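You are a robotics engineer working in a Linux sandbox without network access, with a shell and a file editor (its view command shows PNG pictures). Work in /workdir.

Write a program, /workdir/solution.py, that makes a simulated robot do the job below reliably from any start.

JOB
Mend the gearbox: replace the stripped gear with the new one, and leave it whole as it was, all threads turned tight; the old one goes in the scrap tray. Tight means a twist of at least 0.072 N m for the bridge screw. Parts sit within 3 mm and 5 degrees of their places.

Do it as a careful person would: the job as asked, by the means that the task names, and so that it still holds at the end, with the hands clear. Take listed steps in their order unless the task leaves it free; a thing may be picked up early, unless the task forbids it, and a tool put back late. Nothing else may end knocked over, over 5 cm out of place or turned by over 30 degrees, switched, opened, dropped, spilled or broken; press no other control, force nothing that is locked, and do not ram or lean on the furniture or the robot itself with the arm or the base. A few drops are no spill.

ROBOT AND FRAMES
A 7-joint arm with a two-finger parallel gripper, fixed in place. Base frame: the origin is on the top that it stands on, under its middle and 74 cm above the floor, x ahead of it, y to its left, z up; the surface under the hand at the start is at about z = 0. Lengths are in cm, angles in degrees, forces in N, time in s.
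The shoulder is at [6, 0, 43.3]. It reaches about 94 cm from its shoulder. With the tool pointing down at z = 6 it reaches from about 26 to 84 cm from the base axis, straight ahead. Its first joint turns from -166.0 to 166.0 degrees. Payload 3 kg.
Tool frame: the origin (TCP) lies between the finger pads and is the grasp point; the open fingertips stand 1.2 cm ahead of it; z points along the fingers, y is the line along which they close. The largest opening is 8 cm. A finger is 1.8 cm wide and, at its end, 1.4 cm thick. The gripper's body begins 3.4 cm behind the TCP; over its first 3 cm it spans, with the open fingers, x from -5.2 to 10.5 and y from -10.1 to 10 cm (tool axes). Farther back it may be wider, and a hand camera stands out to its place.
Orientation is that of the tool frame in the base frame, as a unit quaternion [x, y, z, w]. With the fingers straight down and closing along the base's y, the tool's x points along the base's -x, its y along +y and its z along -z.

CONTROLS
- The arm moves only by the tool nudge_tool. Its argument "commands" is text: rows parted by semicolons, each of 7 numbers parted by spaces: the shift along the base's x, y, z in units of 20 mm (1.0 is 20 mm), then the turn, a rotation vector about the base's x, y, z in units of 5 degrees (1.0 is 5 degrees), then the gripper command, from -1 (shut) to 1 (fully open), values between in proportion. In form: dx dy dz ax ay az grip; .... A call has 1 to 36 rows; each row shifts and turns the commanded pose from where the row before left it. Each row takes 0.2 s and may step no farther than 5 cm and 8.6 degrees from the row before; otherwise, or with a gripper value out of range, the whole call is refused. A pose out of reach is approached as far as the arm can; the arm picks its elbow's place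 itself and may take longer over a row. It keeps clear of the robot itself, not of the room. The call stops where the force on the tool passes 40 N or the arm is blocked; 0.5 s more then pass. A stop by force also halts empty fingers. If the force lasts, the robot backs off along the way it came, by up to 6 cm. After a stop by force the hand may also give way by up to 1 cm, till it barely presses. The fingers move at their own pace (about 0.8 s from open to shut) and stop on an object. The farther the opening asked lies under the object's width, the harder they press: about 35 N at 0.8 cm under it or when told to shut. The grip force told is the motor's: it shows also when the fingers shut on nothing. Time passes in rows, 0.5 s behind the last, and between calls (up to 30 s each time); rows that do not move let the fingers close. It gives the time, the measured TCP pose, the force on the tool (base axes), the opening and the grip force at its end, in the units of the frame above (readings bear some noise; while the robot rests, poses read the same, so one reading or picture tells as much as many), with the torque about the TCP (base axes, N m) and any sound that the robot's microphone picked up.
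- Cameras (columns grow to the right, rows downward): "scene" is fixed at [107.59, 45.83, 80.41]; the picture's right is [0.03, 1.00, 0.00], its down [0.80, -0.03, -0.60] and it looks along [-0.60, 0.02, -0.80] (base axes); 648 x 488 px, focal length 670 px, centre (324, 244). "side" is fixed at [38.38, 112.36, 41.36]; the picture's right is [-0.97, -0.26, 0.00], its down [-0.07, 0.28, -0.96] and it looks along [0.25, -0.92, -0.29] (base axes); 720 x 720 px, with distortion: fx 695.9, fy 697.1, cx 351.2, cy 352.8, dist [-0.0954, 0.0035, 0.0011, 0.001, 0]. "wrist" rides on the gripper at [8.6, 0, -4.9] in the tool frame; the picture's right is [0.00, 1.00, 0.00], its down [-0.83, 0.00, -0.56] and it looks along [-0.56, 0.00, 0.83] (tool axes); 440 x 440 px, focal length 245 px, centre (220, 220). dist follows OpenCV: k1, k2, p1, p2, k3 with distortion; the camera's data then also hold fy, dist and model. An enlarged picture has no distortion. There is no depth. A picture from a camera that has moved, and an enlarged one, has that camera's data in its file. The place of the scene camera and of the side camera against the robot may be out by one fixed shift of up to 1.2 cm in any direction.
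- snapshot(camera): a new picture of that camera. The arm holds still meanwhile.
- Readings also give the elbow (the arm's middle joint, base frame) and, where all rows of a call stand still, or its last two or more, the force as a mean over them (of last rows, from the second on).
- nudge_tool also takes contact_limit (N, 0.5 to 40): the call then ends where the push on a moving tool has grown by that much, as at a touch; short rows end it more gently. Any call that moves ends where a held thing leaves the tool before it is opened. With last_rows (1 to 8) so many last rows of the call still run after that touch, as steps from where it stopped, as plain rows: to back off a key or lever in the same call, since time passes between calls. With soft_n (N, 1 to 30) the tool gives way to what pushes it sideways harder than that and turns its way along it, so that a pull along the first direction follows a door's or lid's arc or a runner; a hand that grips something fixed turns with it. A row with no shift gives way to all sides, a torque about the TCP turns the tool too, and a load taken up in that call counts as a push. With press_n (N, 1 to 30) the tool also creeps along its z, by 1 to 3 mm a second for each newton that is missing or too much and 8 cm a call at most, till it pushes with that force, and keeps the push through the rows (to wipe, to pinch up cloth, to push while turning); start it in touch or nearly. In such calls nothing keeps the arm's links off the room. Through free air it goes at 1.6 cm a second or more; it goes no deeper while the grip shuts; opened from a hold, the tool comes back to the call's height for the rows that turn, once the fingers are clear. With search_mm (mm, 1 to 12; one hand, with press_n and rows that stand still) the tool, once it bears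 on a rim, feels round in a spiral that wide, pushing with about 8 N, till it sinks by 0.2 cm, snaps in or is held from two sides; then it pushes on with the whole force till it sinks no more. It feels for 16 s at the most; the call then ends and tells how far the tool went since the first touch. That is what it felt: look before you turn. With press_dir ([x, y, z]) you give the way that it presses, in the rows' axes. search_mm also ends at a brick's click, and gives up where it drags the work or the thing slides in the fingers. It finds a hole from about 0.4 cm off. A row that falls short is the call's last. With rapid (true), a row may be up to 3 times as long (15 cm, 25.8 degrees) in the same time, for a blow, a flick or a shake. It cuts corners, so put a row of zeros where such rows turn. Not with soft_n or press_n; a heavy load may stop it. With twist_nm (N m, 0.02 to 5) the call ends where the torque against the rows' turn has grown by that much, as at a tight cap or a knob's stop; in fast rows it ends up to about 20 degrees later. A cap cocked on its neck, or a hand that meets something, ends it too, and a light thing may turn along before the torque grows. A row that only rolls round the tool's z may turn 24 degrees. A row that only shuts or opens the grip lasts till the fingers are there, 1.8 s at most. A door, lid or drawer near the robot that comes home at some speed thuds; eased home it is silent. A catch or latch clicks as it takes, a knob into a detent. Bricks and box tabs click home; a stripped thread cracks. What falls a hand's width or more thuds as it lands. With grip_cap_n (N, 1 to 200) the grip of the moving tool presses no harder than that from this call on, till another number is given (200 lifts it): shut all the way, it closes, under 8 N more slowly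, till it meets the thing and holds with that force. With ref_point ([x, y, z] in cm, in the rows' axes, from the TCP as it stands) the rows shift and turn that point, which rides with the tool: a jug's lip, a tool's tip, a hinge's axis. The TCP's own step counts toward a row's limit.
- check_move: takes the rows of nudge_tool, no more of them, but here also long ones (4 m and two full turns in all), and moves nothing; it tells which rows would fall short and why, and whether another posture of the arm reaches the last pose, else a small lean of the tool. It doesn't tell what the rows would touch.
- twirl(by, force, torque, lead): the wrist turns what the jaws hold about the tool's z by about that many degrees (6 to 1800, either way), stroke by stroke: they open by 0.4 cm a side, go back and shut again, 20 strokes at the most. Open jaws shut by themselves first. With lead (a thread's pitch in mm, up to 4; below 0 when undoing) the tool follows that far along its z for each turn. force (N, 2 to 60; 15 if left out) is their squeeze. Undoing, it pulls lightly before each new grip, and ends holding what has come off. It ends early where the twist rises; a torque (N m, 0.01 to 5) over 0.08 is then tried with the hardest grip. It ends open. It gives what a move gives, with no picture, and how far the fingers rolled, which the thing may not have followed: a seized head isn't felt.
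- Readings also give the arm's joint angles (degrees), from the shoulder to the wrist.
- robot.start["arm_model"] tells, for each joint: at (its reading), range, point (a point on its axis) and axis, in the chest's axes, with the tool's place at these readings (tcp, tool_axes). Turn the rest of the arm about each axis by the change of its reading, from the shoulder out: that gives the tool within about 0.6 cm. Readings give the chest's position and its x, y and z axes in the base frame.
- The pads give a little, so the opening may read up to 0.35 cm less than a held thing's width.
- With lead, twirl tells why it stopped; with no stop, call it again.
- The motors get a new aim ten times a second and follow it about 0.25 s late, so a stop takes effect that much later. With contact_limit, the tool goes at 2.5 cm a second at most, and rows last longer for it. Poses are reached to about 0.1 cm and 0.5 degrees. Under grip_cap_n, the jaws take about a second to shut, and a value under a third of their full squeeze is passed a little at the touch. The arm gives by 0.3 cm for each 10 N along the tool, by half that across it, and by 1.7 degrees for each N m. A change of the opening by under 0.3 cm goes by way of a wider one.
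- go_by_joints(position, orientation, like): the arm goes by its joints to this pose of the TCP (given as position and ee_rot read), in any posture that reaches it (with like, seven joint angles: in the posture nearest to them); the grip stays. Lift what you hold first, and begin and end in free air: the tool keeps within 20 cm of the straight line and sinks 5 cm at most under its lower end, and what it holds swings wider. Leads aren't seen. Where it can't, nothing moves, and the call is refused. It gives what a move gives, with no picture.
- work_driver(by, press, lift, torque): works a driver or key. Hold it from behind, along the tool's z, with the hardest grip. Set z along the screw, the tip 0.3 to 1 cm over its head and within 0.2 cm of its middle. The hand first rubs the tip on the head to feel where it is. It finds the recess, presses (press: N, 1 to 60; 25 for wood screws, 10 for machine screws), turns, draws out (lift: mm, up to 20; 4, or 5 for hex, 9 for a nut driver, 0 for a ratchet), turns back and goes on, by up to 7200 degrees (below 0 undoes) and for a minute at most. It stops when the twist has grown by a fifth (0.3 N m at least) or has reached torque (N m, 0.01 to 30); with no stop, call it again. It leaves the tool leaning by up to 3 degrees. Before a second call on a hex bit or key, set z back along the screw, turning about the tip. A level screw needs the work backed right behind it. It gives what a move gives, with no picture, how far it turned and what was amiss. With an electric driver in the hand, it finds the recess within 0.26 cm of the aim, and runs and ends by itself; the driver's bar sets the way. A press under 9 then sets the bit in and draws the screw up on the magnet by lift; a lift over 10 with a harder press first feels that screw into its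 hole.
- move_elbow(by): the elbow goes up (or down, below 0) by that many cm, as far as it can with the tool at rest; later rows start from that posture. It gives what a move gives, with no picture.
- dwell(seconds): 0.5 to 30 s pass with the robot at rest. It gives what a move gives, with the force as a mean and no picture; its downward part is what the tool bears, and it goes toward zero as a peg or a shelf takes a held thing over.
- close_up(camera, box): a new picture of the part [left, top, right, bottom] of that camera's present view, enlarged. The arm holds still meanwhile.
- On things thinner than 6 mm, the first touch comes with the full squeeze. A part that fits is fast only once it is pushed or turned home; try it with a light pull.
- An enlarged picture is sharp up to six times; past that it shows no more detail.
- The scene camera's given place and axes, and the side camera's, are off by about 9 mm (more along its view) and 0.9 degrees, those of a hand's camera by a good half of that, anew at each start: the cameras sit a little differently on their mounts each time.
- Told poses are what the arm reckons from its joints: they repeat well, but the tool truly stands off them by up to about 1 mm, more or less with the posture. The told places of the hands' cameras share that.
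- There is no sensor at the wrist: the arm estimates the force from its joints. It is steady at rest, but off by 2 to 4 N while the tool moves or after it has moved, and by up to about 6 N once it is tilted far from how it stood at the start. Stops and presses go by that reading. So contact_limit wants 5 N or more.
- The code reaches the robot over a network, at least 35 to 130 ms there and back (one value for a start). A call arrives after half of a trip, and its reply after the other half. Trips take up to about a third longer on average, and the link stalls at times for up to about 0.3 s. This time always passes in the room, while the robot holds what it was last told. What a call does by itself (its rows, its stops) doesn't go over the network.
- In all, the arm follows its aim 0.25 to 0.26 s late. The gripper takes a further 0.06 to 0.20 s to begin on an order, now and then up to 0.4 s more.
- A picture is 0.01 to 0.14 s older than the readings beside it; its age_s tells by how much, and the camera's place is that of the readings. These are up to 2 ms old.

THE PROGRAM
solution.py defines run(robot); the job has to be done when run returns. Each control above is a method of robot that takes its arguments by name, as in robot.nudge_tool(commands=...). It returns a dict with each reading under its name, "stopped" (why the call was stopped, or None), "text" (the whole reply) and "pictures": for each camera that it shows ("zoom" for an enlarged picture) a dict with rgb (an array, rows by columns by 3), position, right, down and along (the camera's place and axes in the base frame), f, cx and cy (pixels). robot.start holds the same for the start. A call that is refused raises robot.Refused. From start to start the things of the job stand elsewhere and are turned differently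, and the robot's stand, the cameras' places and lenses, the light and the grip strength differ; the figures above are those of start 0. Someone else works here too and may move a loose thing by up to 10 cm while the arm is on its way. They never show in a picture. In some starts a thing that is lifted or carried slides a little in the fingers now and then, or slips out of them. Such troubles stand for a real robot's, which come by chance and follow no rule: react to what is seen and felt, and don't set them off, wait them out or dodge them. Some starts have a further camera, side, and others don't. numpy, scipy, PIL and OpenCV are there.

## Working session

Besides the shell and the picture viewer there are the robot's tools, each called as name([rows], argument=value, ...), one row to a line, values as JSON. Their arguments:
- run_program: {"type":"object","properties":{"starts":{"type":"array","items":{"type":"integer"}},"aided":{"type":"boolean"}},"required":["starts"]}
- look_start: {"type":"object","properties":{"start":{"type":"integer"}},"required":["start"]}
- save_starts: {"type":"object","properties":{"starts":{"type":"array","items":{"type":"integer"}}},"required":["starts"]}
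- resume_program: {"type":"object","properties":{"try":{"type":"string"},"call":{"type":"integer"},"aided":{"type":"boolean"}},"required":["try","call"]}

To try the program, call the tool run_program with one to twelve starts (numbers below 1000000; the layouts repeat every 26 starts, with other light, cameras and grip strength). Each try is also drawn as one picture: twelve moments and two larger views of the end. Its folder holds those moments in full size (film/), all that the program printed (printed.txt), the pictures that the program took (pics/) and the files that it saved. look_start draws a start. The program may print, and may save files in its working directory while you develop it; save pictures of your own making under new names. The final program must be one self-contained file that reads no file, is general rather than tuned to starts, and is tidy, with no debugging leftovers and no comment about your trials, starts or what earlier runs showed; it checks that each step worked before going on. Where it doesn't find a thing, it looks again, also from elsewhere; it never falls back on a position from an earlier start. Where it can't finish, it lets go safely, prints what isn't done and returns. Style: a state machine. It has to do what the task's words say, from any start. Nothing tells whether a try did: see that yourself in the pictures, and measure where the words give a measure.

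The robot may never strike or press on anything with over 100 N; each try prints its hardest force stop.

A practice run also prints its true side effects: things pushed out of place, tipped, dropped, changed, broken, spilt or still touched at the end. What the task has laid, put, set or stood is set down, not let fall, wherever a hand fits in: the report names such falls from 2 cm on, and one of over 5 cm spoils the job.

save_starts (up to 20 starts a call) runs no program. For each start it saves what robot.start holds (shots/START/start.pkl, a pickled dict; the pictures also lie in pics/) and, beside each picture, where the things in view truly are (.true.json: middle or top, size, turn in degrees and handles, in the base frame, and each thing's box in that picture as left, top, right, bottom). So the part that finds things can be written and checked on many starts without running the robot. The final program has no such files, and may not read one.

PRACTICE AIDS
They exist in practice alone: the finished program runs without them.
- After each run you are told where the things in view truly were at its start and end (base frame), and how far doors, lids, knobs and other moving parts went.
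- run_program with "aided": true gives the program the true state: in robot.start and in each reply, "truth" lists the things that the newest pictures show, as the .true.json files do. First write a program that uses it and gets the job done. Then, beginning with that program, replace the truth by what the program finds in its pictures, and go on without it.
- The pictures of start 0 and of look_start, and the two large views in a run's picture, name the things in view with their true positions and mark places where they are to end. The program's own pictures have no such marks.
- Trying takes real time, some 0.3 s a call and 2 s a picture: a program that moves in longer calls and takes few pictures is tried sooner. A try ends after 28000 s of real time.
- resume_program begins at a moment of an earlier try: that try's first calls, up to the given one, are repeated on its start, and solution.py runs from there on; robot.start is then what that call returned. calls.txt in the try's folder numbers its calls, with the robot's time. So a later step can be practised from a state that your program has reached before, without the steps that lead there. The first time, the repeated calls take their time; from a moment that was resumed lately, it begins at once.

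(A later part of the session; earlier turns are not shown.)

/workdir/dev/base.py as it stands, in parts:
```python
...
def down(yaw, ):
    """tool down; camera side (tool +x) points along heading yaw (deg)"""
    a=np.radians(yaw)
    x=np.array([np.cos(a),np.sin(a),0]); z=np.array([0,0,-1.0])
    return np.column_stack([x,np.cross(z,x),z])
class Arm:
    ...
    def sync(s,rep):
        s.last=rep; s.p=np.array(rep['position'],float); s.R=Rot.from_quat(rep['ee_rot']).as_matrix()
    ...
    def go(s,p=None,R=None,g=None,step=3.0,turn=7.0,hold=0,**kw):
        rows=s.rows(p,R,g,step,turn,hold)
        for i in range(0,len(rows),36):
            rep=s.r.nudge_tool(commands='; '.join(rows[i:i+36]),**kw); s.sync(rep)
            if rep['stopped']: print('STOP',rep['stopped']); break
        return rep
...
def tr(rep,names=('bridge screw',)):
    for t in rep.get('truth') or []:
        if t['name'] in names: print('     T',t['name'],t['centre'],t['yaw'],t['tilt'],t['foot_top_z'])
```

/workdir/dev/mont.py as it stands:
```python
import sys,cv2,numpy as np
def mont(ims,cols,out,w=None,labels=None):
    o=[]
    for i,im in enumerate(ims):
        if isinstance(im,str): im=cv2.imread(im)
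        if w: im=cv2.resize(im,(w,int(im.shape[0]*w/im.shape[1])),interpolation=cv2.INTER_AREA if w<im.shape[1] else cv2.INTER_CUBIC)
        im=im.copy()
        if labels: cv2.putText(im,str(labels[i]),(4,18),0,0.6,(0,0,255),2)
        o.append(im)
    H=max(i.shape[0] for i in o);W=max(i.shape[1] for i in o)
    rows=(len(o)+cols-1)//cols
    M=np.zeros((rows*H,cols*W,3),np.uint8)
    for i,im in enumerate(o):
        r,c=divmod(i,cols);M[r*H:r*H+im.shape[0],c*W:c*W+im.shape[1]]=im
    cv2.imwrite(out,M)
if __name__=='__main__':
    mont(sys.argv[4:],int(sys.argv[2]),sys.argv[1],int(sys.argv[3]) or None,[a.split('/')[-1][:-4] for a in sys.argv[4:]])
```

resume_program(try="runs/011_start3", call=5, aided=true)

```text
start 3: the program ran to its end; ended at 128 s after 67 calls; force stops 0; side effects: none; picture: runs/013_start3/film.png
truly, at the start (base frame, cm): steel pinion middle [45.8, 37.6, 5.8], turned 135.0 degrees; new gear middle [66.1, 35.8, 1.6], turned -7.0 degrees; brass gear middle [40.4, 43.0, 6.3], turned 135.0 degrees; bridge plate middle [43.1, 40.3, 7.7], turned 135.0 degrees; bridge screw middle [48.7, 34.7, 7.6], turned 135.0 degrees; bridge screw middle [37.5, 45.9, 7.6], turned 135.0 degrees; stripped gear middle [43.0, 40.1, 5.8], turned 135.0 degrees; scrap top [56.1, 20.4, 0.4], turned -3.0 degrees; leaflet middle [24.6, 20.1, 13.3], turned 134.0 degrees; scrap tray middle [56.1, 20.4, 1.4], turned -3.0 degrees; cross screwdriver middle [31.3, 51.3, 1.5], turned -135.0 degrees
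truly, at the end (base frame, cm): steel pinion middle [45.8, 37.6, 5.8], turned 135.0 degrees; new gear middle [66.1, 35.8, 1.6], turned -7.0 degrees; brass gear middle [40.4, 43.0, 6.3], turned 135.0 degrees; bridge plate middle [43.1, 40.3, 7.7], turned 135.0 degrees; bridge screw middle [48.7, 34.7, 7.6], turned 135.0 degrees; bridge screw middle [37.5, 45.9, 7.6], turned 117.0 degrees; stripped gear middle [43.0, 40.1, 5.8], turned 135.0 degrees; scrap top [56.1, 20.4, 0.4], turned -3.0 degrees; cross screwdriver middle [31.3, 51.3, 1.5], turned -135.0 degrees; leaflet middle [24.6, 20.1, 13.3], turned 134.0 degrees; scrap tray middle [56.1, 20.4, 1.4], turned -3.0 degrees
 -0.5] None Mz 0.25 None None
press 12 [135.0, 165.0] [37.57, 45.99, 9.65] op 0.0 F [-2.3, -3.5, 5.4] [-2.23, -3.62, 5.26] Mz 0.31 None None
   roll [135.0, 135.0] [37.69, 45.9, 9.62] op 0.0 F [1.4, -2.4, 7.1] None Mz 0.12 None None
press 16 [135.0, 135.0] [37.61, 46.0, 9.63] op 0.0 F [-4.1, -4.0, 9.2] [-4.09, -4.18, 9.13] Mz 0.14 None None
   roll [135.0, 133.0] [37.71, 45.84, 9.63] op 0.0 F [1.1, -4.0, 9.4] None Mz 0.19 None None
press 20 [135.0, 133.0] [37.52, 45.96, 9.61] op 0.0 F [-3.4, -5.6, 10.8] [-3.53, -5.61, 11.06] Mz 0.07 None None
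   roll [135.0, 132.0] [37.79, 45.92, 9.62] op 0.0 F [2.3, -2.1, 11.7] None Mz 0.07 None None
press 20 [135.0, 132.0] [37.53, 45.99, 9.62] op 0.0 F [-3.2, -4.4, 13.2] [-3.47, -4.5, 13.64] Mz 0.03 None None
   roll [135.0, 130.0] [37.78, 46.04, 9.62] op 0.0 F [4.6, -5.8, 11.6] None Mz 0.19 None None
press 25 [135.0, 130.0] [37.58, 46.01, 9.61] op 0.0 F [-4.9, -6.8, 18.0] [-5.0, -7.01, 18.16] Mz 0.11 None None
   roll [135.0, 125.0] [37.79, 45.93, 9.59] op 0.0 F [0.1, -6.6, 17.2] None Mz 0.27 None None
press 25 [135.0, 125.0] [37.52, 45.97, 9.63] op 0.0 F [-4.2, -6.8, 16.8] [-4.36, -6.94, 16.92] Mz 0.09 None None
   roll [135.0, 124.0] [37.76, 45.88, 9.62] op 0.0 F [0.8, -7.7, 15.6] None Mz 0.14 None None
press 30 [135.0, 124.0] [37.56, 45.95, 9.6] op 0.0 F [-5.5, -8.6, 19.8] [-5.68, -8.82, 20.03] Mz 0.12 None None
   roll [135.0, 122.0] [37.8, 45.91, 9.63] op 0.0 F [1.0, -10.8, 21.1] None Mz 0.15 None None
press 30 [135.0, 122.0] [37.58, 46.0, 9.6] op 0.0 F [-4.6, -8.6, 22.0] [-5.04, -9.25, 22.04] Mz 0.28 None None
   roll [135.0, 121.0] [37.88, 45.94, 9.63] op 0.0 F [3.4, -5.0, 16.8] None Mz 0.21 None None
press 35 [135.0, 121.0] [37.61, 45.98, 9.61] op 0.0 F [-5.7, -7.2, 22.3] [-6.33, -8.12, 22.83] Mz 0.18 None None
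   roll [135.0, 120.0] [37.82, 45.92, 9.62] op 0.0 F [0.6, -8.6, 25.1] None Mz 0.09 None None
press 35 [135.0, 120.0] [37.5, 46.04, 9.61] op 0.0 F [-6.7, -9.2, 26.2] [-7.16, -9.62, 26.48] Mz 0.02 None None
   roll [135.0, 119.0] [37.84, 46.01, 9.63] op 0.0 F [4.1, -7.5, 21.6] None Mz 0.21 None None
press 35 [135.0, 119.0] [37.53, 45.98, 9.61] op 0.0 F [-4.4, -8.7, 23.3] [-4.92, -8.99, 23.89] Mz 0.09 None None
   roll [135.0, 118.0] [37.84, 46.01, 9.61] op 0.0 F [1.0, -7.2, 23.2] None Mz 0.06 None None
press 35 [135.0, 118.0] [37.48, 46.04, 9.62] op 0.0 F [-5.7, -9.1, 24.3] [-5.73, -9.07, 24.35] Mz 0.16 None None
   roll [135.0, 117.0] [37.83, 46.14, 9.61] op 0.0 F [1.4, -7.2, 23.2] None Mz 0.08 None None
```

```bash
cd /workdir; cat runs/013_start3/printed.txt | cut -c1-200 | head -14
```

```text
back [135.0, 165.0] [37.5, 45.87, 9.24] op 0.79 F [-0.3, -0.1, -0.5] None Mz 0.25 None None
press 12 [135.0, 165.0] [37.57, 45.99, 9.65] op 0.0 F [-2.3, -3.5, 5.4] [-2.23, -3.62, 5.26] Mz 0.31 None None
   roll [135.0, 135.0] [37.69, 45.9, 9.62] op 0.0 F [1.4, -2.4, 7.1] None Mz 0.12 None None
press 16 [135.0, 135.0] [37.61, 46.0, 9.63] op 0.0 F [-4.1, -4.0, 9.2] [-4.09, -4.18, 9.13] Mz 0.14 None None
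   roll [135.0, 133.0] [37.71, 45.84, 9.63] op 0.0 F [1.1, -4.0, 9.4] None Mz 0.19 None None
press 20 [135.0, 133.0] [37.52, 45.96, 9.61] op 0.0 F [-3.4, -5.6, 10.8] [-3.53, -5.61, 11.06] Mz 0.07 None None
   roll [135.0, 132.0] [37.79, 45.92, 9.62] op 0.0 F [2.3, -2.1, 11.7] None Mz 0.07 None None
press 20 [135.0, 132.0] [37.53, 45.99, 9.62] op 0.0 F [-3.2, -4.4, 13.2] [-3.47, -4.5, 13.64] Mz 0.03 None None
   roll [135.0, 130.0] [37.78, 46.04, 9.62] op 0.0 F [4.6, -5.8, 11.6] None Mz 0.19 None None
press 25 [135.0, 130.0] [37.58, 46.01, 9.61] op 0.0 F [-4.9, -6.8, 18.0] [-5.0, -7.01, 18.16] Mz 0.11 None None
   roll [135.0, 125.0] [37.79, 45.93, 9.59] op 0.0 F [0.1, -6.6, 17.2] None Mz 0.27 None None
press 25 [135.0, 125.0] [37.52, 45.97, 9.63] op 0.0 F [-4.2, -6.8, 16.8] [-4.36, -6.94, 16.92] Mz 0.09 None None
   roll [135.0, 124.0] [37.76, 45.88, 9.62] op 0.0 F [0.8, -7.7, 15.6] None Mz 0.14 None None
press 30 [135.0, 124.0] [37.56, 45.95, 9.6] op 0.0 F [-5.5, -8.6, 19.8] [-5.68, -8.82, 20.03] Mz 0.12 None None
```

```bash
cd /workdir; cat dev/base.py > solution.py; cat >> solution.py <<'E'
def run(robot):
    A=Arm(robot); A.g=-1
    def Y(r): return [t['yaw'] for t in r['truth'] if t['name']=='bridge screw'][1]
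    def rows(rs,**kw):
        r=robot.nudge_tool(commands='; '.join(' '.join('%.4f'%v for v in [*(np.array(x[:3])/2),0,0,x[3]/5,A.g]) for x in rs),**kw); A.sync(r); return r
    P=np.array([37.52,45.93,9.27])
    n=np.array([1,1,0])/2**.5; t=np.array([-1,1,0])/2**.5   # finger sits on the -n side; moving it along +t turns the head clockwise
    def st(r,tag):
        F=np.array(r.get('mean force') or r['wrist_force']); d=np.array(r['position'])-P
        print(tag,'yaw',Y(r),'n %.2f t %.2f z %.2f'%(d@n,d@t,d[2]),'op',r['opening'],'Fn %.1f Ft %.1f Fz %.1f'%(F@n,F@t,F[2]),r['stopped'] and r['stopped'][:30],r.get('sound'))
    r=rows([(0,0,0,0)]); r=rows([(0,0,0,6)]*4); st(r,'back')
    A.g=-0.6; rows([(0,0,0,0)]); A.go(P+[0,0,1.5],down(225)); A.g=-1; rows([(0,0,0,0)])
    S=P-1.7*n-0.55*t
    A.go(S+[0,0,1.5]); A.go(S); r=A.go(S,hold=3); st(r,'free')
    r=rows([(*(0.06*n),0)]*20,contact_limit=6); st(r,'touch')
    robot.close_up(camera='wrist',box=[165,250,275,360])
    for i in range(8):
        r=rows([(*(0.1*n),0)]+[(0,0,0,0)]*3); st(r,'in')
        if -np.array(r['mean force'])@n>24: break
    for i in range(22):
        r=rows([(*(0.06*t),0)]+[(0,0,0,0)]*3); st(r,'along')
        if r['stopped']: break
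    robot.close_up(camera='wrist',box=[165,250,275,360])
    rows([(*(-0.5*n),0)]*2)
    r=A.go(A.p+[0,0,2])
E
```

```text
(no output)
```

resume_program(try="runs/011_start3", call=5, aided=true)

```text
start 3: the program ran to its end; ended at 70 s after 43 calls; force stops 0; side effects: none; picture: runs/014_start3/film.png
truly, at the start (base frame, cm): steel pinion middle [45.8, 37.6, 5.8], turned 135.0 degrees; new gear middle [66.1, 35.8, 1.6], turned -7.0 degrees; brass gear middle [40.4, 43.0, 6.3], turned 135.0 degrees; bridge plate middle [43.1, 40.3, 7.7], turned 135.0 degrees; bridge screw middle [48.7, 34.7, 7.6], turned 135.0 degrees; bridge screw middle [37.5, 45.9, 7.6], turned 135.0 degrees; stripped gear middle [43.0, 40.1, 5.8], turned 135.0 degrees; scrap top [56.1, 20.4, 0.4], turned -3.0 degrees; leaflet middle [24.6, 20.1, 13.3], turned 134.0 degrees; scrap tray middle [56.1, 20.4, 1.4], turned -3.0 degrees; cross screwdriver middle [31.3, 51.3, 1.5], turned -135.0 degrees
truly, at the end (base frame, cm): steel pinion middle [45.8, 37.6, 5.8], turned 135.0 degrees; new gear middle [66.1, 35.8, 1.6], turned -7.0 degrees; brass gear middle [40.4, 43.0, 6.3], turned 135.0 degrees; bridge plate middle [43.1, 40.3, 7.7], turned 135.0 degrees; bridge screw middle [48.7, 34.7, 7.6], turned 135.0 degrees; bridge screw middle [37.5, 45.9, 7.6], turned 133.0 degrees; stripped gear middle [43.0, 40.1, 5.8], turned 135.0 degrees; scrap top [56.1, 20.4, 0.4], turned -3.0 degrees; cross screwdriver middle [31.3, 51.3, 1.5], turned -135.0 degrees; leaflet middle [24.6, 20.1, 13.3], turned 134.0 degrees; scrap tray middle [56.1, 20.4, 1.4], turned -3.0 degrees
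t -0.51 z -0.01 op 0.0 Fn -2.3 Ft 1.2 Fz 0.2 stopped in row 12: the force o None
in yaw 159.0 n -1.29 t -0.52 z -0.02 op 0.0 Fn -4.9 Ft 0.5 Fz 0.9 None None
in yaw 159.0 n -1.29 t -0.51 z -0.04 op 0.0 Fn -4.2 Ft 0.7 Fz 0.1 None None
in yaw 158.0 n -1.27 t -0.51 z -0.05 op 0.0 Fn -9.0 Ft 0.0 Fz 2.6 None None
in yaw 158.0 n -1.26 t -0.51 z -0.04 op 0.0 Fn -13.8 Ft -0.3 Fz 4.4 None None
in yaw 158.0 n -1.26 t -0.51 z -0.05 op 0.0 Fn -13.8 Ft -0.1 Fz 4.5 None None
in yaw 158.0 n -1.24 t -0.51 z -0.04 op 0.0 Fn -17.8 Ft -0.6 Fz 6.2 None None
in yaw 158.0 n -1.24 t -0.50 z -0.04 op 0.0 Fn -21.5 Ft -0.6 Fz 7.6 None None
in yaw 158.0 n -1.23 t -0.51 z -0.04 op 0.0 Fn -21.5 Ft -0.6 Fz 7.8 None None
along yaw 158.0 n -1.23 t -0.51 z -0.04 op 0.0 Fn -23.7 Ft -1.8 Fz 8.4 None None
along yaw 158.0 n -1.23 t -0.51 z -0.04 op 0.0 Fn -23.9 Ft -1.8 Fz 8.2 None None
along yaw 158.0 n -1.23 t -0.51 z -0.04 op 0.0 Fn -22.2 Ft -2.9 Fz 7.5 None None
along yaw 158.0 n -1.23 t -0.51 z -0.04 op 0.0 Fn -24.0 Ft -4.9 Fz 8.3 None None
along yaw 158.0 n -1.23 t -0.51 z -0.04 op 0.0 Fn -22.5 Ft -5.9 Fz 7.8 None None
along yaw 158.0 n -1.23 t -0.51 z -0.04 op 0.0 Fn -22.3 Ft -5.6 Fz 7.8 None None
along yaw 157.0 n -1.22 t -0.50 z -0.04 op 0.0 Fn -24.3 Ft -7.4 Fz 9.0 None None
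along yaw 157.0 n -1.23 t -0.49 z -0.04 op 0.0 Fn -22.7 Ft -8.4 Fz 8.4 None None
along yaw 156.0 n -1.23 t -0.48 z -0.03 op 0.0 Fn -24.8 Ft -9.8 Fz 9.7 None None
along yaw 156.0 n -1.23 t -0.48 z -0.04 op 0.0 Fn -24.7 Ft -9.8 Fz 9.9 None None
along yaw 156.0 n -1.23 t -0.48 z -0.04 op 0.0 Fn -22.4 Ft -11.0 Fz 9.3 None None
along yaw 155.0 n -1.23 t -0.47 z -0.04 op 0.0 Fn -24.6 Ft -13.1 Fz 10.2 None None
along yaw 155.0 n -1.23 t -0.47 z -0.04 op 0.0 Fn -24.2 Ft -13.3 Fz 10.3 None None
along yaw 154.0 n -1.24 t -0.46 z -0.04 op 0.0 Fn -22.3 Ft -14.5 Fz 9.8 None None
along yaw 154.0 n -1.24 t -0.46 z -0.03 op 0.0 Fn -24.4 Ft -15.7 Fz 10.9 None None
along yaw 154.0 n -1.24 t -0.45 z -0.04 op 0.0 Fn -22.8 Ft -17.0 Fz 9.9 None None
along yaw 152.0 n -1.25 t -0.43 z 0.00 op 0.0 Fn -25.0 Ft -18.3 Fz 10.8 None None
along yaw 150.0 n -1.25 t -0.40 z 0.00 op 0.0 Fn -25.3 Ft -18.0 Fz 11.3 None None
along yaw 143.0 n -1.25 t -0.35 z -0.01 op 0.0 Fn -25.2 Ft -18.0 Fz 11.1 None None
along yaw 138.0 n -1.25 t -0.30 z -0.01 op 0.0 Fn -25.2 Ft -18.1 Fz 11.0 None None
along yaw 138.0 n -1.26 t -0.30 z -0.02 op 0.0 Fn -25.3 Ft -18.1 Fz 11.0 None None
along yaw 137.0 n -1.29 t -0.28 z -0.02 op 0.0 Fn -25.8 Ft -21.1 Fz 11.7 None None
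```

```bash
cd /workdir; cat runs/014_start3/printed.txt | cut -c1-200 | head -14
```

```text
back yaw 159.0 n -0.06 t -0.02 z -0.03 op 0.79 Fn 0.8 Ft -0.1 Fz 0.0 None None
free yaw 159.0 n -1.68 t -0.50 z 0.00 op 0.0 Fn 0.2 Ft 0.3 Fz 0.1 None None
touch yaw 159.0 n -1.30 t -0.51 z -0.01 op 0.0 Fn -2.3 Ft 1.2 Fz 0.2 stopped in row 12: the force o None
in yaw 159.0 n -1.29 t -0.52 z -0.02 op 0.0 Fn -4.9 Ft 0.5 Fz 0.9 None None
in yaw 159.0 n -1.29 t -0.51 z -0.04 op 0.0 Fn -4.2 Ft 0.7 Fz 0.1 None None
in yaw 158.0 n -1.27 t -0.51 z -0.05 op 0.0 Fn -9.0 Ft 0.0 Fz 2.6 None None
in yaw 158.0 n -1.26 t -0.51 z -0.04 op 0.0 Fn -13.8 Ft -0.3 Fz 4.4 None None
in yaw 158.0 n -1.26 t -0.51 z -0.05 op 0.0 Fn -13.8 Ft -0.1 Fz 4.5 None None
in yaw 158.0 n -1.24 t -0.51 z -0.04 op 0.0 Fn -17.8 Ft -0.6 Fz 6.2 None None
in yaw 158.0 n -1.24 t -0.50 z -0.04 op 0.0 Fn -21.5 Ft -0.6 Fz 7.6 None None
in yaw 158.0 n -1.23 t -0.51 z -0.04 op 0.0 Fn -21.5 Ft -0.6 Fz 7.8 None None
along yaw 158.0 n -1.23 t -0.51 z -0.04 op 0.0 Fn -23.7 Ft -1.8 Fz 8.4 None None
along yaw 158.0 n -1.23 t -0.51 z -0.04 op 0.0 Fn -23.9 Ft -1.8 Fz 8.2 None None
along yaw 158.0 n -1.23 t -0.51 z -0.04 op 0.0 Fn -22.2 Ft -2.9 Fz 7.5 None None
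```

```bash
cd /workdir; cat dev/base.py > solution.py; cat >> solution.py <<'E'
def run(robot):
    A=Arm(robot)
    S=('cross screwdriver',)
    def st(r,tag): print(tag,r['position'],'op',r['opening'],r['grip_force'],'F',r['wrist_force'],r['stopped'] and r['stopped'][:60],r.get('sound')); tr(r,S)
    A.go(A.p+[0,0,7])
    c=np.array([43.1,57.0,1.55]); d=np.array([np.cos(np.radians(-112)),np.sin(np.radians(-112)),0])
    G=c-d*8.3
    A.go([G[0],G[1],36],down(248),g=0.3); r=A.go(G+[0,0,8]); 
    robot.snapshot(camera='wrist')
    r=A.go(G,step=1,contact_limit=8); st(r,'down')
    robot.snapshot(camera='wrist')
    r=robot.nudge_tool(commands='0 0 0 0 0 0 -1',grip_cap_n=4); A.g=-1; A.sync(r); st(r,'shut')
    L=18.5; T=G+d*L; T[2]=0.3
    for a in (15,30,45,60,75,90):
        p=T-d*L*np.cos(np.radians(a))+[0,0,L*np.sin(np.radians(a))]
        r=A.go(p,step=0.8); st(r,'arc %d'%a)
        if a in (30,60,90): robot.snapshot(camera='wrist'); robot.snapshot(camera='side')
    r=robot.nudge_tool(commands='0 0 0 0 0 0 -1',grip_cap_n=200); A.sync(r); st(r,'hard')
    r=A.go(A.p+[0,0,3]); st(r,'lift')
    robot.snapshot(camera='wrist'); robot.snapshot(camera='side')
E
```

```text
(no output)
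```

run_program(starts=[0], aided=true)

```text
start 0: the program ran to its end; ended at 28 s after 23 calls; force stops 0; side effects: gd driver is still touched; picture: runs/015_start0/film.png
truly, at the start (base frame, cm): steel pinion middle [60.0, 44.7, 5.8], turned 135.0 degrees; new gear middle [73.4, 45.5, 1.6], turned 70.0 degrees; brass gear middle [54.6, 50.1, 6.3], turned 135.0 degrees; bridge plate middle [57.3, 47.4, 7.7], turned 135.0 degrees; bridge screw middle [62.9, 41.8, 7.6], turned 135.0 degrees; bridge screw middle [51.7, 53.0, 7.6], turned 135.0 degrees; stripped gear middle [57.1, 47.2, 5.8], turned 135.0 degrees; scrap top [63.3, 29.6, 0.4], turned 76.0 degrees; leaflet middle [36.4, 15.6, 13.3], turned 150.0 degrees; scrap tray middle [63.3, 29.6, 1.4], turned 76.0 degrees; label roll middle [63.6, -14.1, 13.5], turned 135.0 degrees
truly, at the end (base frame, cm): steel pinion middle [60.0, 44.7, 5.8], turned 135.0 degrees; new gear middle [73.4, 45.5, 1.6], turned 70.0 degrees; brass gear middle [54.6, 50.1, 6.3], turned 135.0 degrees; bridge plate middle [57.3, 47.4, 7.7], turned 135.0 degrees; bridge screw middle [62.9, 41.8, 7.6], turned 135.0 degrees; bridge screw middle [51.7, 53.0, 7.6], turned 135.0 degrees; stripped gear middle [57.1, 47.2, 5.8], turned 135.0 degrees; scrap top [63.3, 29.6, 0.4], turned 76.0 degrees; cross screwdriver middle [38.9, 45.9, 14.0], turned -82.0 degrees; leaflet middle [36.4, 15.6, 13.3], turned 150.0 degrees; scrap tray middle [63.3, 29.6, 1.4], turned 76.0 degrees
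down [46.24, 64.67, 1.61] op 5.2 0.1 F [-0.5, 0.7, -0.5] None None
     T cross screwdriver [43.1, 57.0, 1.5] -112.0 0 [0.0, 3.1]
shut [46.22, 64.67, 1.59] op 3.31 3.7 F [-0.2, 0.0, -0.6] None None
     T cross screwdriver [43.0, 57.0, 1.5] -113.0 0 [0.0, 3.1]
arc 15 [46.03, 64.12, 5.11] op 3.31 4.1 F [-0.2, -0.2, -2.1] None None
     T cross screwdriver [43.2, 56.5, 3.4] -110.0 13 [-0.4, 7.2]
arc 30 [45.2, 62.34, 9.5] op 3.31 3.7 F [0.8, 1.4, -0.7] None None
     T cross screwdriver [43.1, 55.3, 5.9] -107.0 29 [-0.5, 12.2]
arc 45 [44.14, 59.71, 13.37] op 3.31 3.8 F [1.0, -0.4, -1.7] None None
     T cross screwdriver [42.9, 53.8, 8.0] -101.0 46 [-0.5, 16.5]
arc 60 [42.76, 56.19, 16.35] op 3.28 2.8 F [0.5, -0.5, -0.5] None None
     T cross screwdriver [41.8, 51.9, 9.5] -100.0 64 [-0.4, 19.5]
arc 75 [41.08, 51.9, 18.12] op 3.25 2.0 F [0.5, 0.0, -1.1] None None
     T cross screwdriver [40.6, 50.0, 10.4] -88.0 85 [0.0, 20.8]
arc 90 [39.32, 47.58, 18.74] op 3.24 1.5 F [-0.1, 0.6, -2.3] None None
     T cross screwdriver [38.9, 45.9, 11.0] -83.0 87 [0.6, 21.3]
hard [39.29, 47.56, 18.76] op 3.16 32.2 F [0.0, 0.5, -2.4] None None
     T cross screwdriver [38.9, 45.9, 11.0] -82.0 87 [0.6, 21.3]
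lift [39.31, 47.54, 21.76] op 3.16 32.2 F [0.3, 1.2, -2.2] None None
     T cross screwdriver [38.9, 45.9, 14.0] -83.0 87 [3.6, 24.3]
```

```bash
cd /workdir; cat runs/015_start0/printed.txt | cut -c1-200 | head -4; P=runs/015_start0/pics; python3 dev/mont.py dev/m1.png 5 380 $(ls $P/*_wrist.png $P/*_side.png| grep -v 000_)
```

```text
down [46.24, 64.67, 1.61] op 5.2 0.1 F [-0.5, 0.7, -0.5] None None
     T cross screwdriver [43.1, 57.0, 1.5] -112.0 0 [0.0, 3.1]
shut [46.22, 64.67, 1.59] op 3.31 3.7 F [-0.2, 0.0, -0.6] None None
     T cross screwdriver [43.0, 57.0, 1.5] -113.0 0 [0.0, 3.1]
```

View /workdir/dev/m1.png

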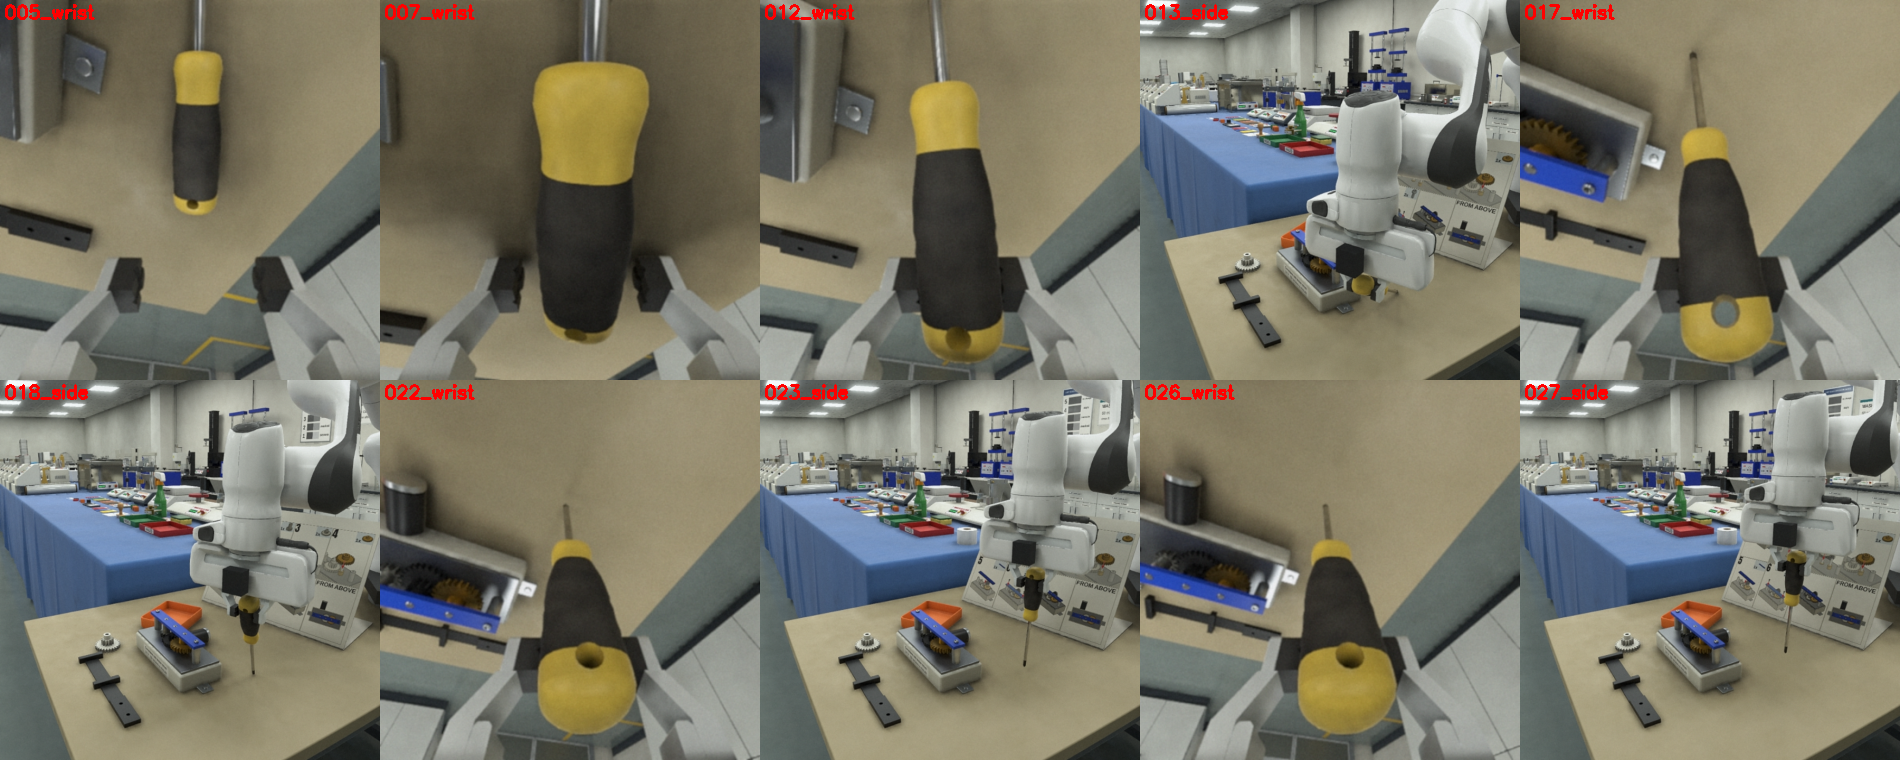

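```bash
cd /workdir; cat dev/base.py > solution.py; cat >> solution.py <<'E'
def run(robot):
    A=Arm(robot)
    S=('cross screwdriver',)
    def st(r,tag): print(tag,r['position'],'op',r['opening'],r['grip_force'],'F',r['wrist_force'],r['stopped'] and r['stopped'][:60],r.get('sound')); tr(r,S)
    A.go(A.p+[0,0,7])
    c=np.array([43.1,57.0,2.0]); d=np.array([np.cos(np.radians(-112)),np.sin(np.radians(-112)),0])
    G=c-d*6.9
    A.go([G[0],G[1],36],down(248),g=0.3); r=A.go(G+[0,0,8]); 
    robot.close_up(camera='wrist',box=[110,40,330,260])
    r=A.go(G,step=1,contact_limit=8)
    r=robot.nudge_tool(commands='0 0 0 0 0 0 -1',grip_cap_n=4); A.g=-1; A.sync(r); st(r,'shut')
    L=17.7; T=G+d*L; T[2]=0.3
    for a in (15,30,45,60,75,90):
        p=T-d*L*np.cos(np.radians(a))+[0,0,L*np.sin(np.radians(a))]
        r=A.go(p,step=0.8)
        if a>50: st(r,'arc %d'%a)
    r=robot.nudge_tool(commands='0 0 0 0 0 0 -1',grip_cap_n=200); A.sync(r); st(r,'hard')
    r=A.go(A.p+[0,0,10]); st(r,'lift')
    r=A.go([51.66,53.02,A.p[2]]); st(r,'over')
    robot.snapshot(camera='wrist'); robot.close_up(camera='side',box=[250,260,500,510])
    robot.close_up(camera='wrist',box=[180,110,260,190])
E
```

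```text
(no output)
```

run_program(starts=[0], aided=true)

```text
start 0: the program ran to its end; ended at 28 s after 18 calls; force stops 0; side effects: gd driver is still touched; picture: runs/016_start0/film.png
truly, at the start (base frame, cm): steel pinion middle [60.0, 44.7, 5.8], turned 135.0 degrees; new gear middle [73.4, 45.5, 1.6], turned 70.0 degrees; brass gear middle [54.6, 50.1, 6.3], turned 135.0 degrees; bridge plate middle [57.3, 47.4, 7.7], turned 135.0 degrees; bridge screw middle [62.9, 41.8, 7.6], turned 135.0 degrees; bridge screw middle [51.7, 53.0, 7.6], turned 135.0 degrees; stripped gear middle [57.1, 47.2, 5.8], turned 135.0 degrees; scrap top [63.3, 29.6, 0.4], turned 76.0 degrees; leaflet middle [36.4, 15.6, 13.3], turned 150.0 degrees; scrap tray middle [63.3, 29.6, 1.4], turned 76.0 degrees; label roll middle [63.6, -14.1, 13.5], turned 135.0 degrees
truly, at the end (base frame, cm): steel pinion middle [60.0, 44.7, 5.8], turned 135.0 degrees; new gear middle [73.4, 45.5, 1.6], turned 70.0 degrees; brass gear middle [54.6, 50.1, 6.3], turned 135.0 degrees; bridge plate middle [57.3, 47.4, 7.7], turned 135.0 degrees; bridge screw middle [62.9, 41.8, 7.6], turned 135.0 degrees; bridge screw middle [51.7, 53.0, 7.6], turned 135.0 degrees; stripped gear middle [57.1, 47.2, 5.8], turned 135.0 degrees; scrap top [63.3, 29.6, 0.4], turned 76.0 degrees; cross screwdriver middle [49.1, 46.6, 27.3], turned -112.0 degrees; scrap tray middle [63.3, 29.6, 1.4], turned 76.0 degrees; leaflet middle [36.4, 15.6, 13.3], turned 150.0 degrees
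shut [45.67, 63.38, 1.96] op 3.35 4.3 F [-0.6, 0.6, -0.6] None None
     T cross screwdriver [43.1, 57.0, 1.5] -112.0 0 [0.0, 3.1]
arc 60 [42.39, 55.14, 15.62] op 3.34 4.6 F [0.6, 0.6, -1.7] None None
     T cross screwdriver [39.9, 48.8, 15.1] -112.0 1 [13.3, 16.8]
arc 75 [40.77, 51.24, 17.45] op 3.34 4.9 F [0.0, -0.4, -1.4] None None
     T cross screwdriver [38.2, 44.8, 16.9] -112.0 1 [15.1, 18.6]
arc 90 [38.98, 46.97, 18.01] op 3.34 5.0 F [0.8, 0.1, -0.9] None None
     T cross screwdriver [36.5, 40.6, 17.4] -112.0 1 [15.6, 19.2]
hard [38.98, 46.99, 17.97] op 3.28 32.6 F [0.8, -0.2, -0.9] None None
     T cross screwdriver [36.5, 40.6, 17.3] -112.0 2 [15.5, 19.2]
lift [39.0, 46.95, 27.97] op 3.28 32.7 F [-0.3, -0.6, -1.2] None None
     T cross screwdriver [36.5, 40.6, 27.3] -112.0 2 [25.5, 29.2]
over [51.6, 53.03, 27.99] op 3.28 32.4 F [-0.1, 1.0, -1.5] None None
     T cross screwdriver [49.1, 46.6, 27.4] -112.0 2 [25.5, 29.2]
```

```bash
cd /workdir; tail -3 runs/016_start0/calls.txt; P=runs/016_start0/pics; python3 dev/mont.py dev/m1.png 4 440 $(ls $P/*.png| grep -v 000_)
```

```text
16 27.7 s snapshot
17 27.8 s close_up
18 27.8 s close_up
```

View /workdir/dev/m1.png

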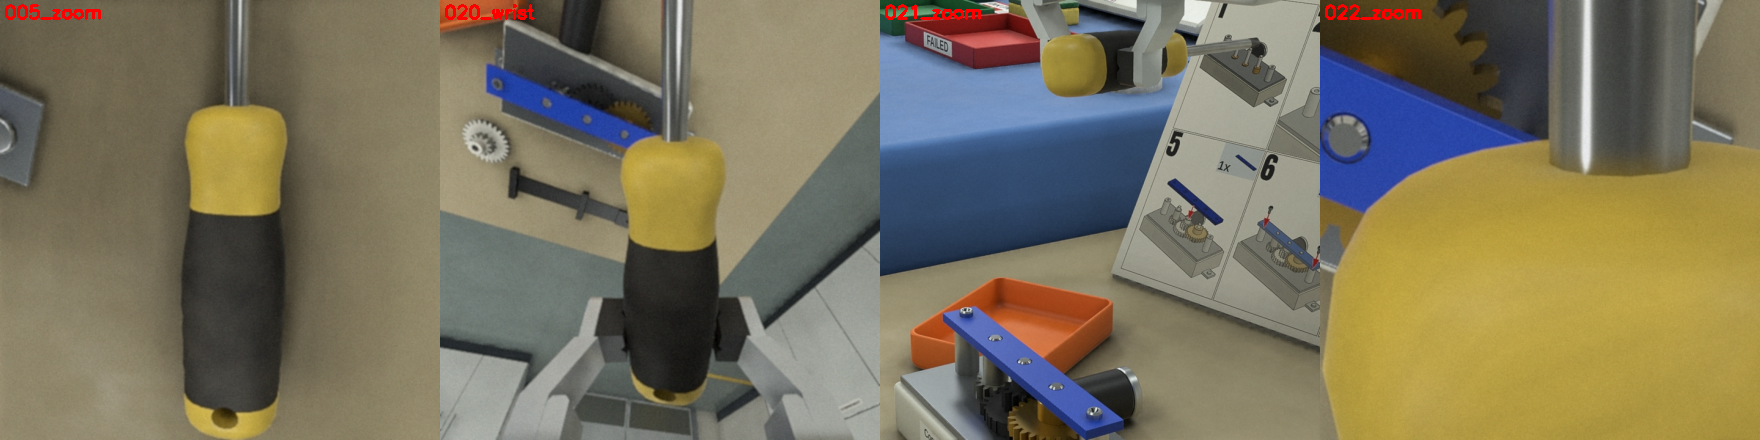

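```bash
cd /workdir; tail -2 runs/015_start0/calls.txt; cat dev/base.py > solution.py; cat >> solution.py <<'E'
def run(robot):
    A=Arm(robot); A.g=-1
    def drv(r):
        t=[t for t in r['truth'] if t['name']=='cross screwdriver'][0]
        a,b=np.radians(t['yaw']),np.radians(t['tilt']); d=np.array([np.cos(b)*np.cos(a),np.cos(b)*np.sin(a),-np.sin(b)])
        return np.array(t['centre'])+10.2*d,d
    def Y(r): return [t['yaw'] for t in r['truth'] if t['name']=='bridge screw']
    def st(r,tag): print(tag,r['position'],'op',r['opening'],'F',r['wrist_force'],'Mz',r['moment'][2],Y(r),np.round(drv(r)[0],2),np.round(drv(r)[1],2),r['stopped'] and r['stopped'][:60],r.get('sound'))
    r=A.go(A.p+[0,0,7]); tip,d=drv(r)
    Rr=Rot.align_vectors([[0,0,-1]],[d])[0].as_matrix()
    r=A.go(R=Rr@A.R); st(r,'level')
    S=np.array([51.66,53.02,8.4])
    r=A.go(A.p+S+[0,0,2]-drv(r)[0]); st(r,'over')
    r=A.go(A.p+S+[0,0,0.5]-drv(r)[0]); st(r,'over')
    robot.close_up(camera='wrist',box=[180,110,260,190]); robot.close_up(camera='side',box=[330,450,410,530]);robot.close_up(camera='scene',box=[330,200,410,280])
    r=A.go(A.p+[0,0,-1.5],step=0.1,contact_limit=5); st(r,'touch')
    robot.close_up(camera='wrist',box=[180,110,260,190]); robot.close_up(camera='side',box=[330,450,410,530]);robot.close_up(camera='scene',box=[330,200,410,280])
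E
```

```text
22 27.6 s snapshot
23 27.7 s snapshot
```

resume_program(try="runs/015_start0", call=23, aided=true)

```text
start 0: the program ran to its end; ended at 36 s after 11 calls; force stops 0; side effects: gd driver is still touched; picture: runs/017_start0/film.png
truly, at the start (base frame, cm): steel pinion middle [60.0, 44.7, 5.8], turned 135.0 degrees; new gear middle [73.4, 45.5, 1.6], turned 70.0 degrees; brass gear middle [54.6, 50.1, 6.3], turned 135.0 degrees; bridge plate middle [57.3, 47.4, 7.7], turned 135.0 degrees; bridge screw middle [62.9, 41.8, 7.6], turned 135.0 degrees; bridge screw middle [51.7, 53.0, 7.6], turned 135.0 degrees; stripped gear middle [57.1, 47.2, 5.8], turned 135.0 degrees; scrap top [63.3, 29.6, 0.4], turned 76.0 degrees; leaflet middle [36.4, 15.6, 13.3], turned 150.0 degrees; scrap tray middle [63.3, 29.6, 1.4], turned 76.0 degrees; label roll middle [63.6, -14.1, 13.5], turned 135.0 degrees
truly, at the end (base frame, cm): steel pinion middle [60.0, 44.7, 5.8], turned 135.0 degrees; new gear middle [73.4, 45.5, 1.6], turned 70.0 degrees; brass gear middle [54.6, 50.1, 6.3], turned 135.0 degrees; bridge plate middle [57.3, 47.4, 7.7], turned 135.0 degrees; bridge screw middle [62.9, 41.8, 7.6], turned 135.0 degrees; bridge screw middle [51.7, 53.0, 7.6], turned 135.0 degrees; stripped gear middle [57.1, 47.2, 5.8], turned 135.0 degrees; scrap top [63.3, 29.6, 0.4], turned 76.0 degrees; cross screwdriver middle [51.7, 53.2, 18.2], turned -78.0 degrees; scrap tray middle [63.3, 29.6, 1.4], turned 76.0 degrees; leaflet middle [36.4, 15.6, 13.3], turned 150.0 degrees
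level [39.29, 47.58, 28.74] op 3.16 F [-0.3, 0.2, -1.4] Mz -0.09 [135.0, 135.0] [38.95 46.13 10.7 ] [ 0.   -0.02 -1.  ] None None
over [51.96, 54.49, 28.51] op 3.16 F [-0.9, 0.3, -2.2] Mz -0.17 [135.0, 135.0] [51.54 53.03 10.4 ] [ 0.   -0.02 -1.  ] None None
over [52.08, 54.48, 27.0] op 3.16 F [-0.5, -0.3, -1.3] Mz -0.04 [135.0, 135.0] [51.75 53.03  8.9 ] [ 0.   -0.02 -1.  ] None None
STOP stopped in row 14: the force on the tool changed by as much as was asked; the commanded pose now lies on the row's line, as far along as the tool got
touch [52.13, 54.5, 26.07] op 3.16 F [-0.6, -0.6, -0.6] Mz -0.02 [135.0, 135.0] [51.74 53.03  8.  ] [ 0.   -0.02 -1.  ] stopped in row 14: the force on the tool changed by as much  None
```

```bash
cd /workdir; tail -9 runs/017_start0/calls.txt; P=runs/017_start0/pics; python3 dev/mont.py dev/m1.png 3 400 $(ls $P/*zoom.png| grep -v 000_)
```

```text
26 31.2 s nudge_tool
27 31.9 s nudge_tool
28 32.0 s close_up
29 32.0 s close_up
30 32.1 s close_up
31 35.4 s nudge_tool
32 35.4 s close_up
33 35.5 s close_up
34 35.5 s close_up
```

View /workdir/dev/m1.png

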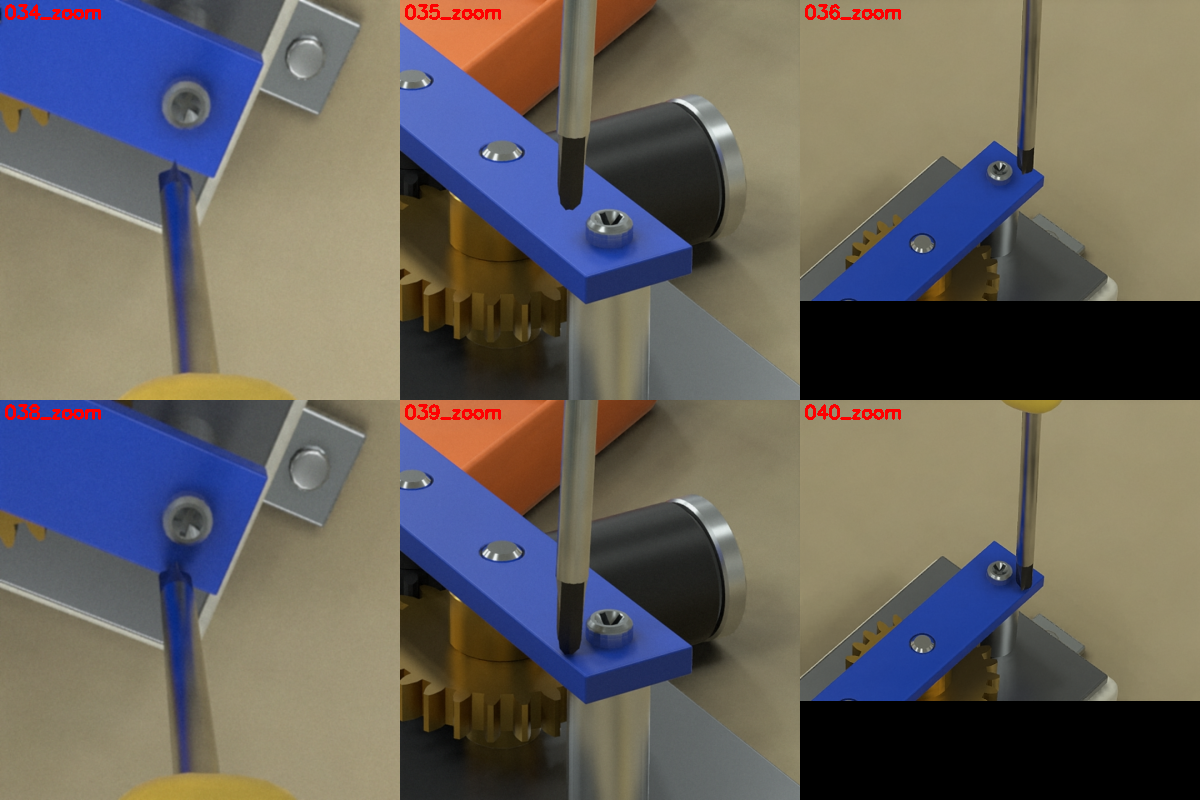

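```bash
cd /workdir; python3 -c "
import json,numpy as np
c=json.load(open('runs/017_start0/pics/038_zoom.json'))
def hit(u,v,z):
    d=np.array(c['along'])+np.array(c['right'])*(u*1.1-c['cx'])/c['f']+np.array(c['down'])*(v*1.1-c['cy'])/c['f']; p=np.array(c['position']); return p+d*(z-p[2])/d[2]
print(hit(187,122,8.4)-hit(177,158,8.0))
"
cat dev/base.py > solution.py; cat >> solution.py <<'E'
def run(robot):
    A=Arm(robot); A.g=-1
    def Y(r): return [t['yaw'] for t in r['truth'] if t['name']=='bridge screw']
    def st(r,tag): print(tag,r['position'],'op',r['opening'],'F',r['wrist_force'],'Mz',r['moment'][2],'j7',r['joint angles'][6],Y(r),r['stopped'] and r['stopped'][:50],r.get('sound'))
    r=A.go(A.p+[0,0,1]); r=A.go(A.p+[-0.45,-0.85,0]); st(r,'over')
    robot.close_up(camera='side',box=[330,450,410,530])
    r=A.go(A.p+[0,0,-1.5],step=0.1,contact_limit=6); st(r,'touch')
    robot.close_up(camera='wrist',box=[180,110,260,190]); robot.close_up(camera='side',box=[330,450,410,530])
    S=np.array([51.66,53.02,8.2])
    r=robot.nudge_tool(commands='; '.join(['0 0 0 0 0 0 -1']*5),press_n=12); A.sync(r); st(r,'press')
    for tq in (0.06,0.06,0.1,0.1,0.15,0.15,0.2,0.25,0.3,0.4,0.5):
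        r=robot.nudge_tool(commands='; '.join(['0 0 0 0 0 -0.2 -1']*36),press_n=12,twist_nm=tq,ref_point=[float(x) for x in S-A.p]); A.sync(r); st(r,'turn %g'%tq)
        r=robot.dwell(seconds=1); st(r,'     ')
    robot.close_up(camera='side',box=[330,450,410,530])
E
```

```text
[-0.46531084 -0.66071534  0.4       ]
```

resume_program(try="runs/017_start0", call=34, aided=true)

```text
start 0: the program ran to its end; ended at 95 s after 30 calls; force stops 0; side effects: gd driver is still touched; picture: runs/018_start0/film.png
truly, at the start (base frame, cm): steel pinion middle [60.0, 44.7, 5.8], turned 135.0 degrees; new gear middle [73.4, 45.5, 1.6], turned 70.0 degrees; brass gear middle [54.6, 50.1, 6.3], turned 135.0 degrees; bridge plate middle [57.3, 47.4, 7.7], turned 135.0 degrees; bridge screw middle [62.9, 41.8, 7.6], turned 135.0 degrees; bridge screw middle [51.7, 53.0, 7.6], turned 135.0 degrees; stripped gear middle [57.1, 47.2, 5.8], turned 135.0 degrees; scrap top [63.3, 29.6, 0.4], turned 76.0 degrees; leaflet middle [36.4, 15.6, 13.3], turned 150.0 degrees; scrap tray middle [63.3, 29.6, 1.4], turned 76.0 degrees; label roll middle [63.6, -14.1, 13.5], turned 135.0 degrees
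truly, at the end (base frame, cm): steel pinion middle [60.0, 44.7, 5.8], turned 135.0 degrees; new gear middle [73.4, 45.5, 1.6], turned 70.0 degrees; brass gear middle [54.6, 50.1, 6.3], turned 135.0 degrees; bridge plate middle [57.3, 47.4, 7.7], turned 135.0 degrees; bridge screw middle [62.9, 41.8, 7.6], turned 135.0 degrees; bridge screw middle [51.7, 53.0, 7.6], turned 68.0 degrees; stripped gear middle [57.1, 47.2, 5.8], turned 135.0 degrees; scrap top [63.3, 29.6, 0.4], turned 76.0 degrees; cross screwdriver middle [52.2, 53.1, 18.3], turned 165.0 degrees; scrap tray middle [63.3, 29.6, 1.4], turned 76.0 degrees; leaflet middle [36.4, 15.6, 13.3], turned 150.0 degrees
8] op 3.15 F [-0.4, 0.0, 0.3] Mz -0.02 j7 16.9 [135.0, 128.0] None None
turn 0.06 [52.3, 53.57, 26.17] op 3.15 F [0.1, 0.7, -0.1] Mz -0.01 j7 18.2 [135.0, 127.0] stopped in row 3: the torque grew by the amount as None
      [52.3, 53.57, 26.17] op 3.15 F [0.0, 0.6, -0.1] Mz -0.03 j7 18.2 [135.0, 127.0] None None
turn 0.1 [52.62, 53.49, 26.17] op 3.15 F [0.3, -0.1, -0.4] Mz -0.07 j7 30.6 [135.0, 115.0] stopped in row 14: the torque grew by the amount a None
      [52.61, 53.5, 26.17] op 3.15 F [0.4, -0.2, -0.7] Mz -0.09 j7 30.6 [135.0, 115.0] None None
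turn 0.1 [52.71, 53.55, 26.17] op 3.15 F [-0.3, 0.1, -0.5] Mz -0.09 j7 35.7 [135.0, 110.0] stopped in row 7: the torque grew by the amount as None
      [52.71, 53.56, 26.17] op 3.15 F [-0.4, -0.3, -0.6] Mz -0.09 j7 35.7 [135.0, 110.0] None None
turn 0.15 [53.02, 53.55, 26.16] op 3.15 F [-1.4, 0.5, -0.2] Mz -0.02 j7 39.0 [135.0, 107.0] stopped in row 6: the torque grew by the amount as None
      [53.02, 53.54, 26.16] op 3.15 F [-1.2, 0.7, -0.8] Mz -0.04 j7 39.1 [135.0, 107.0] None None
turn 0.15 [53.13, 53.62, 26.15] op 3.15 F [-1.1, 0.5, -0.3] Mz -0.04 j7 40.2 [135.0, 106.0] stopped in row 3: the torque grew by the amount as None
      [53.14, 53.62, 26.15] op 3.15 F [-1.4, 0.3, -0.8] Mz -0.03 j7 40.2 [135.0, 106.0] None None
turn 0.2 [53.39, 53.48, 26.15] op 3.15 F [-0.7, 0.0, -0.1] Mz -0.04 j7 45.6 [135.0, 101.0] stopped in row 7: the torque grew by the amount as None
      [53.37, 53.49, 26.15] op 3.15 F [-0.2, -0.2, -0.9] Mz -0.05 j7 45.7 [135.0, 101.0] None None
turn 0.25 [53.58, 53.58, 26.14] op 3.15 F [-0.6, -0.2, -0.4] Mz 0.01 j7 47.0 [135.0, 100.0] stopped in row 3: the torque grew by the amount as None
      [53.6, 53.57, 26.14] op 3.15 F [-0.8, -0.5, -0.4] Mz -0.03 j7 46.9 [135.0, 100.0] None None
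turn 0.3 [53.9, 53.57, 26.08] op 3.15 F [-1.1, 0.2, 0.0] Mz 0.05 j7 49.0 [135.0, 98.0] stopped in row 4: the torque grew by the amount as None
      [53.9, 53.56, 26.08] op 3.15 F [-1.1, 0.2, -0.5] Mz 0.03 j7 49.0 [135.0, 98.0] None None
turn 0.4 [54.04, 53.54, 26.1] op 3.15 F [0.6, -0.1, 0.5] Mz 0.15 j7 52.3 [135.0, 95.0] stopped in row 5: the torque grew by the amount as None
      [54.04, 53.54, 26.1] op 3.15 F [0.6, 0.0, 0.3] Mz 0.14 j7 52.3 [135.0, 95.0] None None
turn 0.5 [54.2, 52.37, 26.05] op 3.15 F [-0.4, 0.4, 0.3] Mz 0.06 j7 78.0 [135.0, 68.0] stopped in row 30: the torque grew by the amount a None
      [54.19, 52.37, 26.05] op 3.15 F [-0.5, 0.3, 0.2] Mz 0.04 j7 78.0 [135.0, 68.0] None None
```

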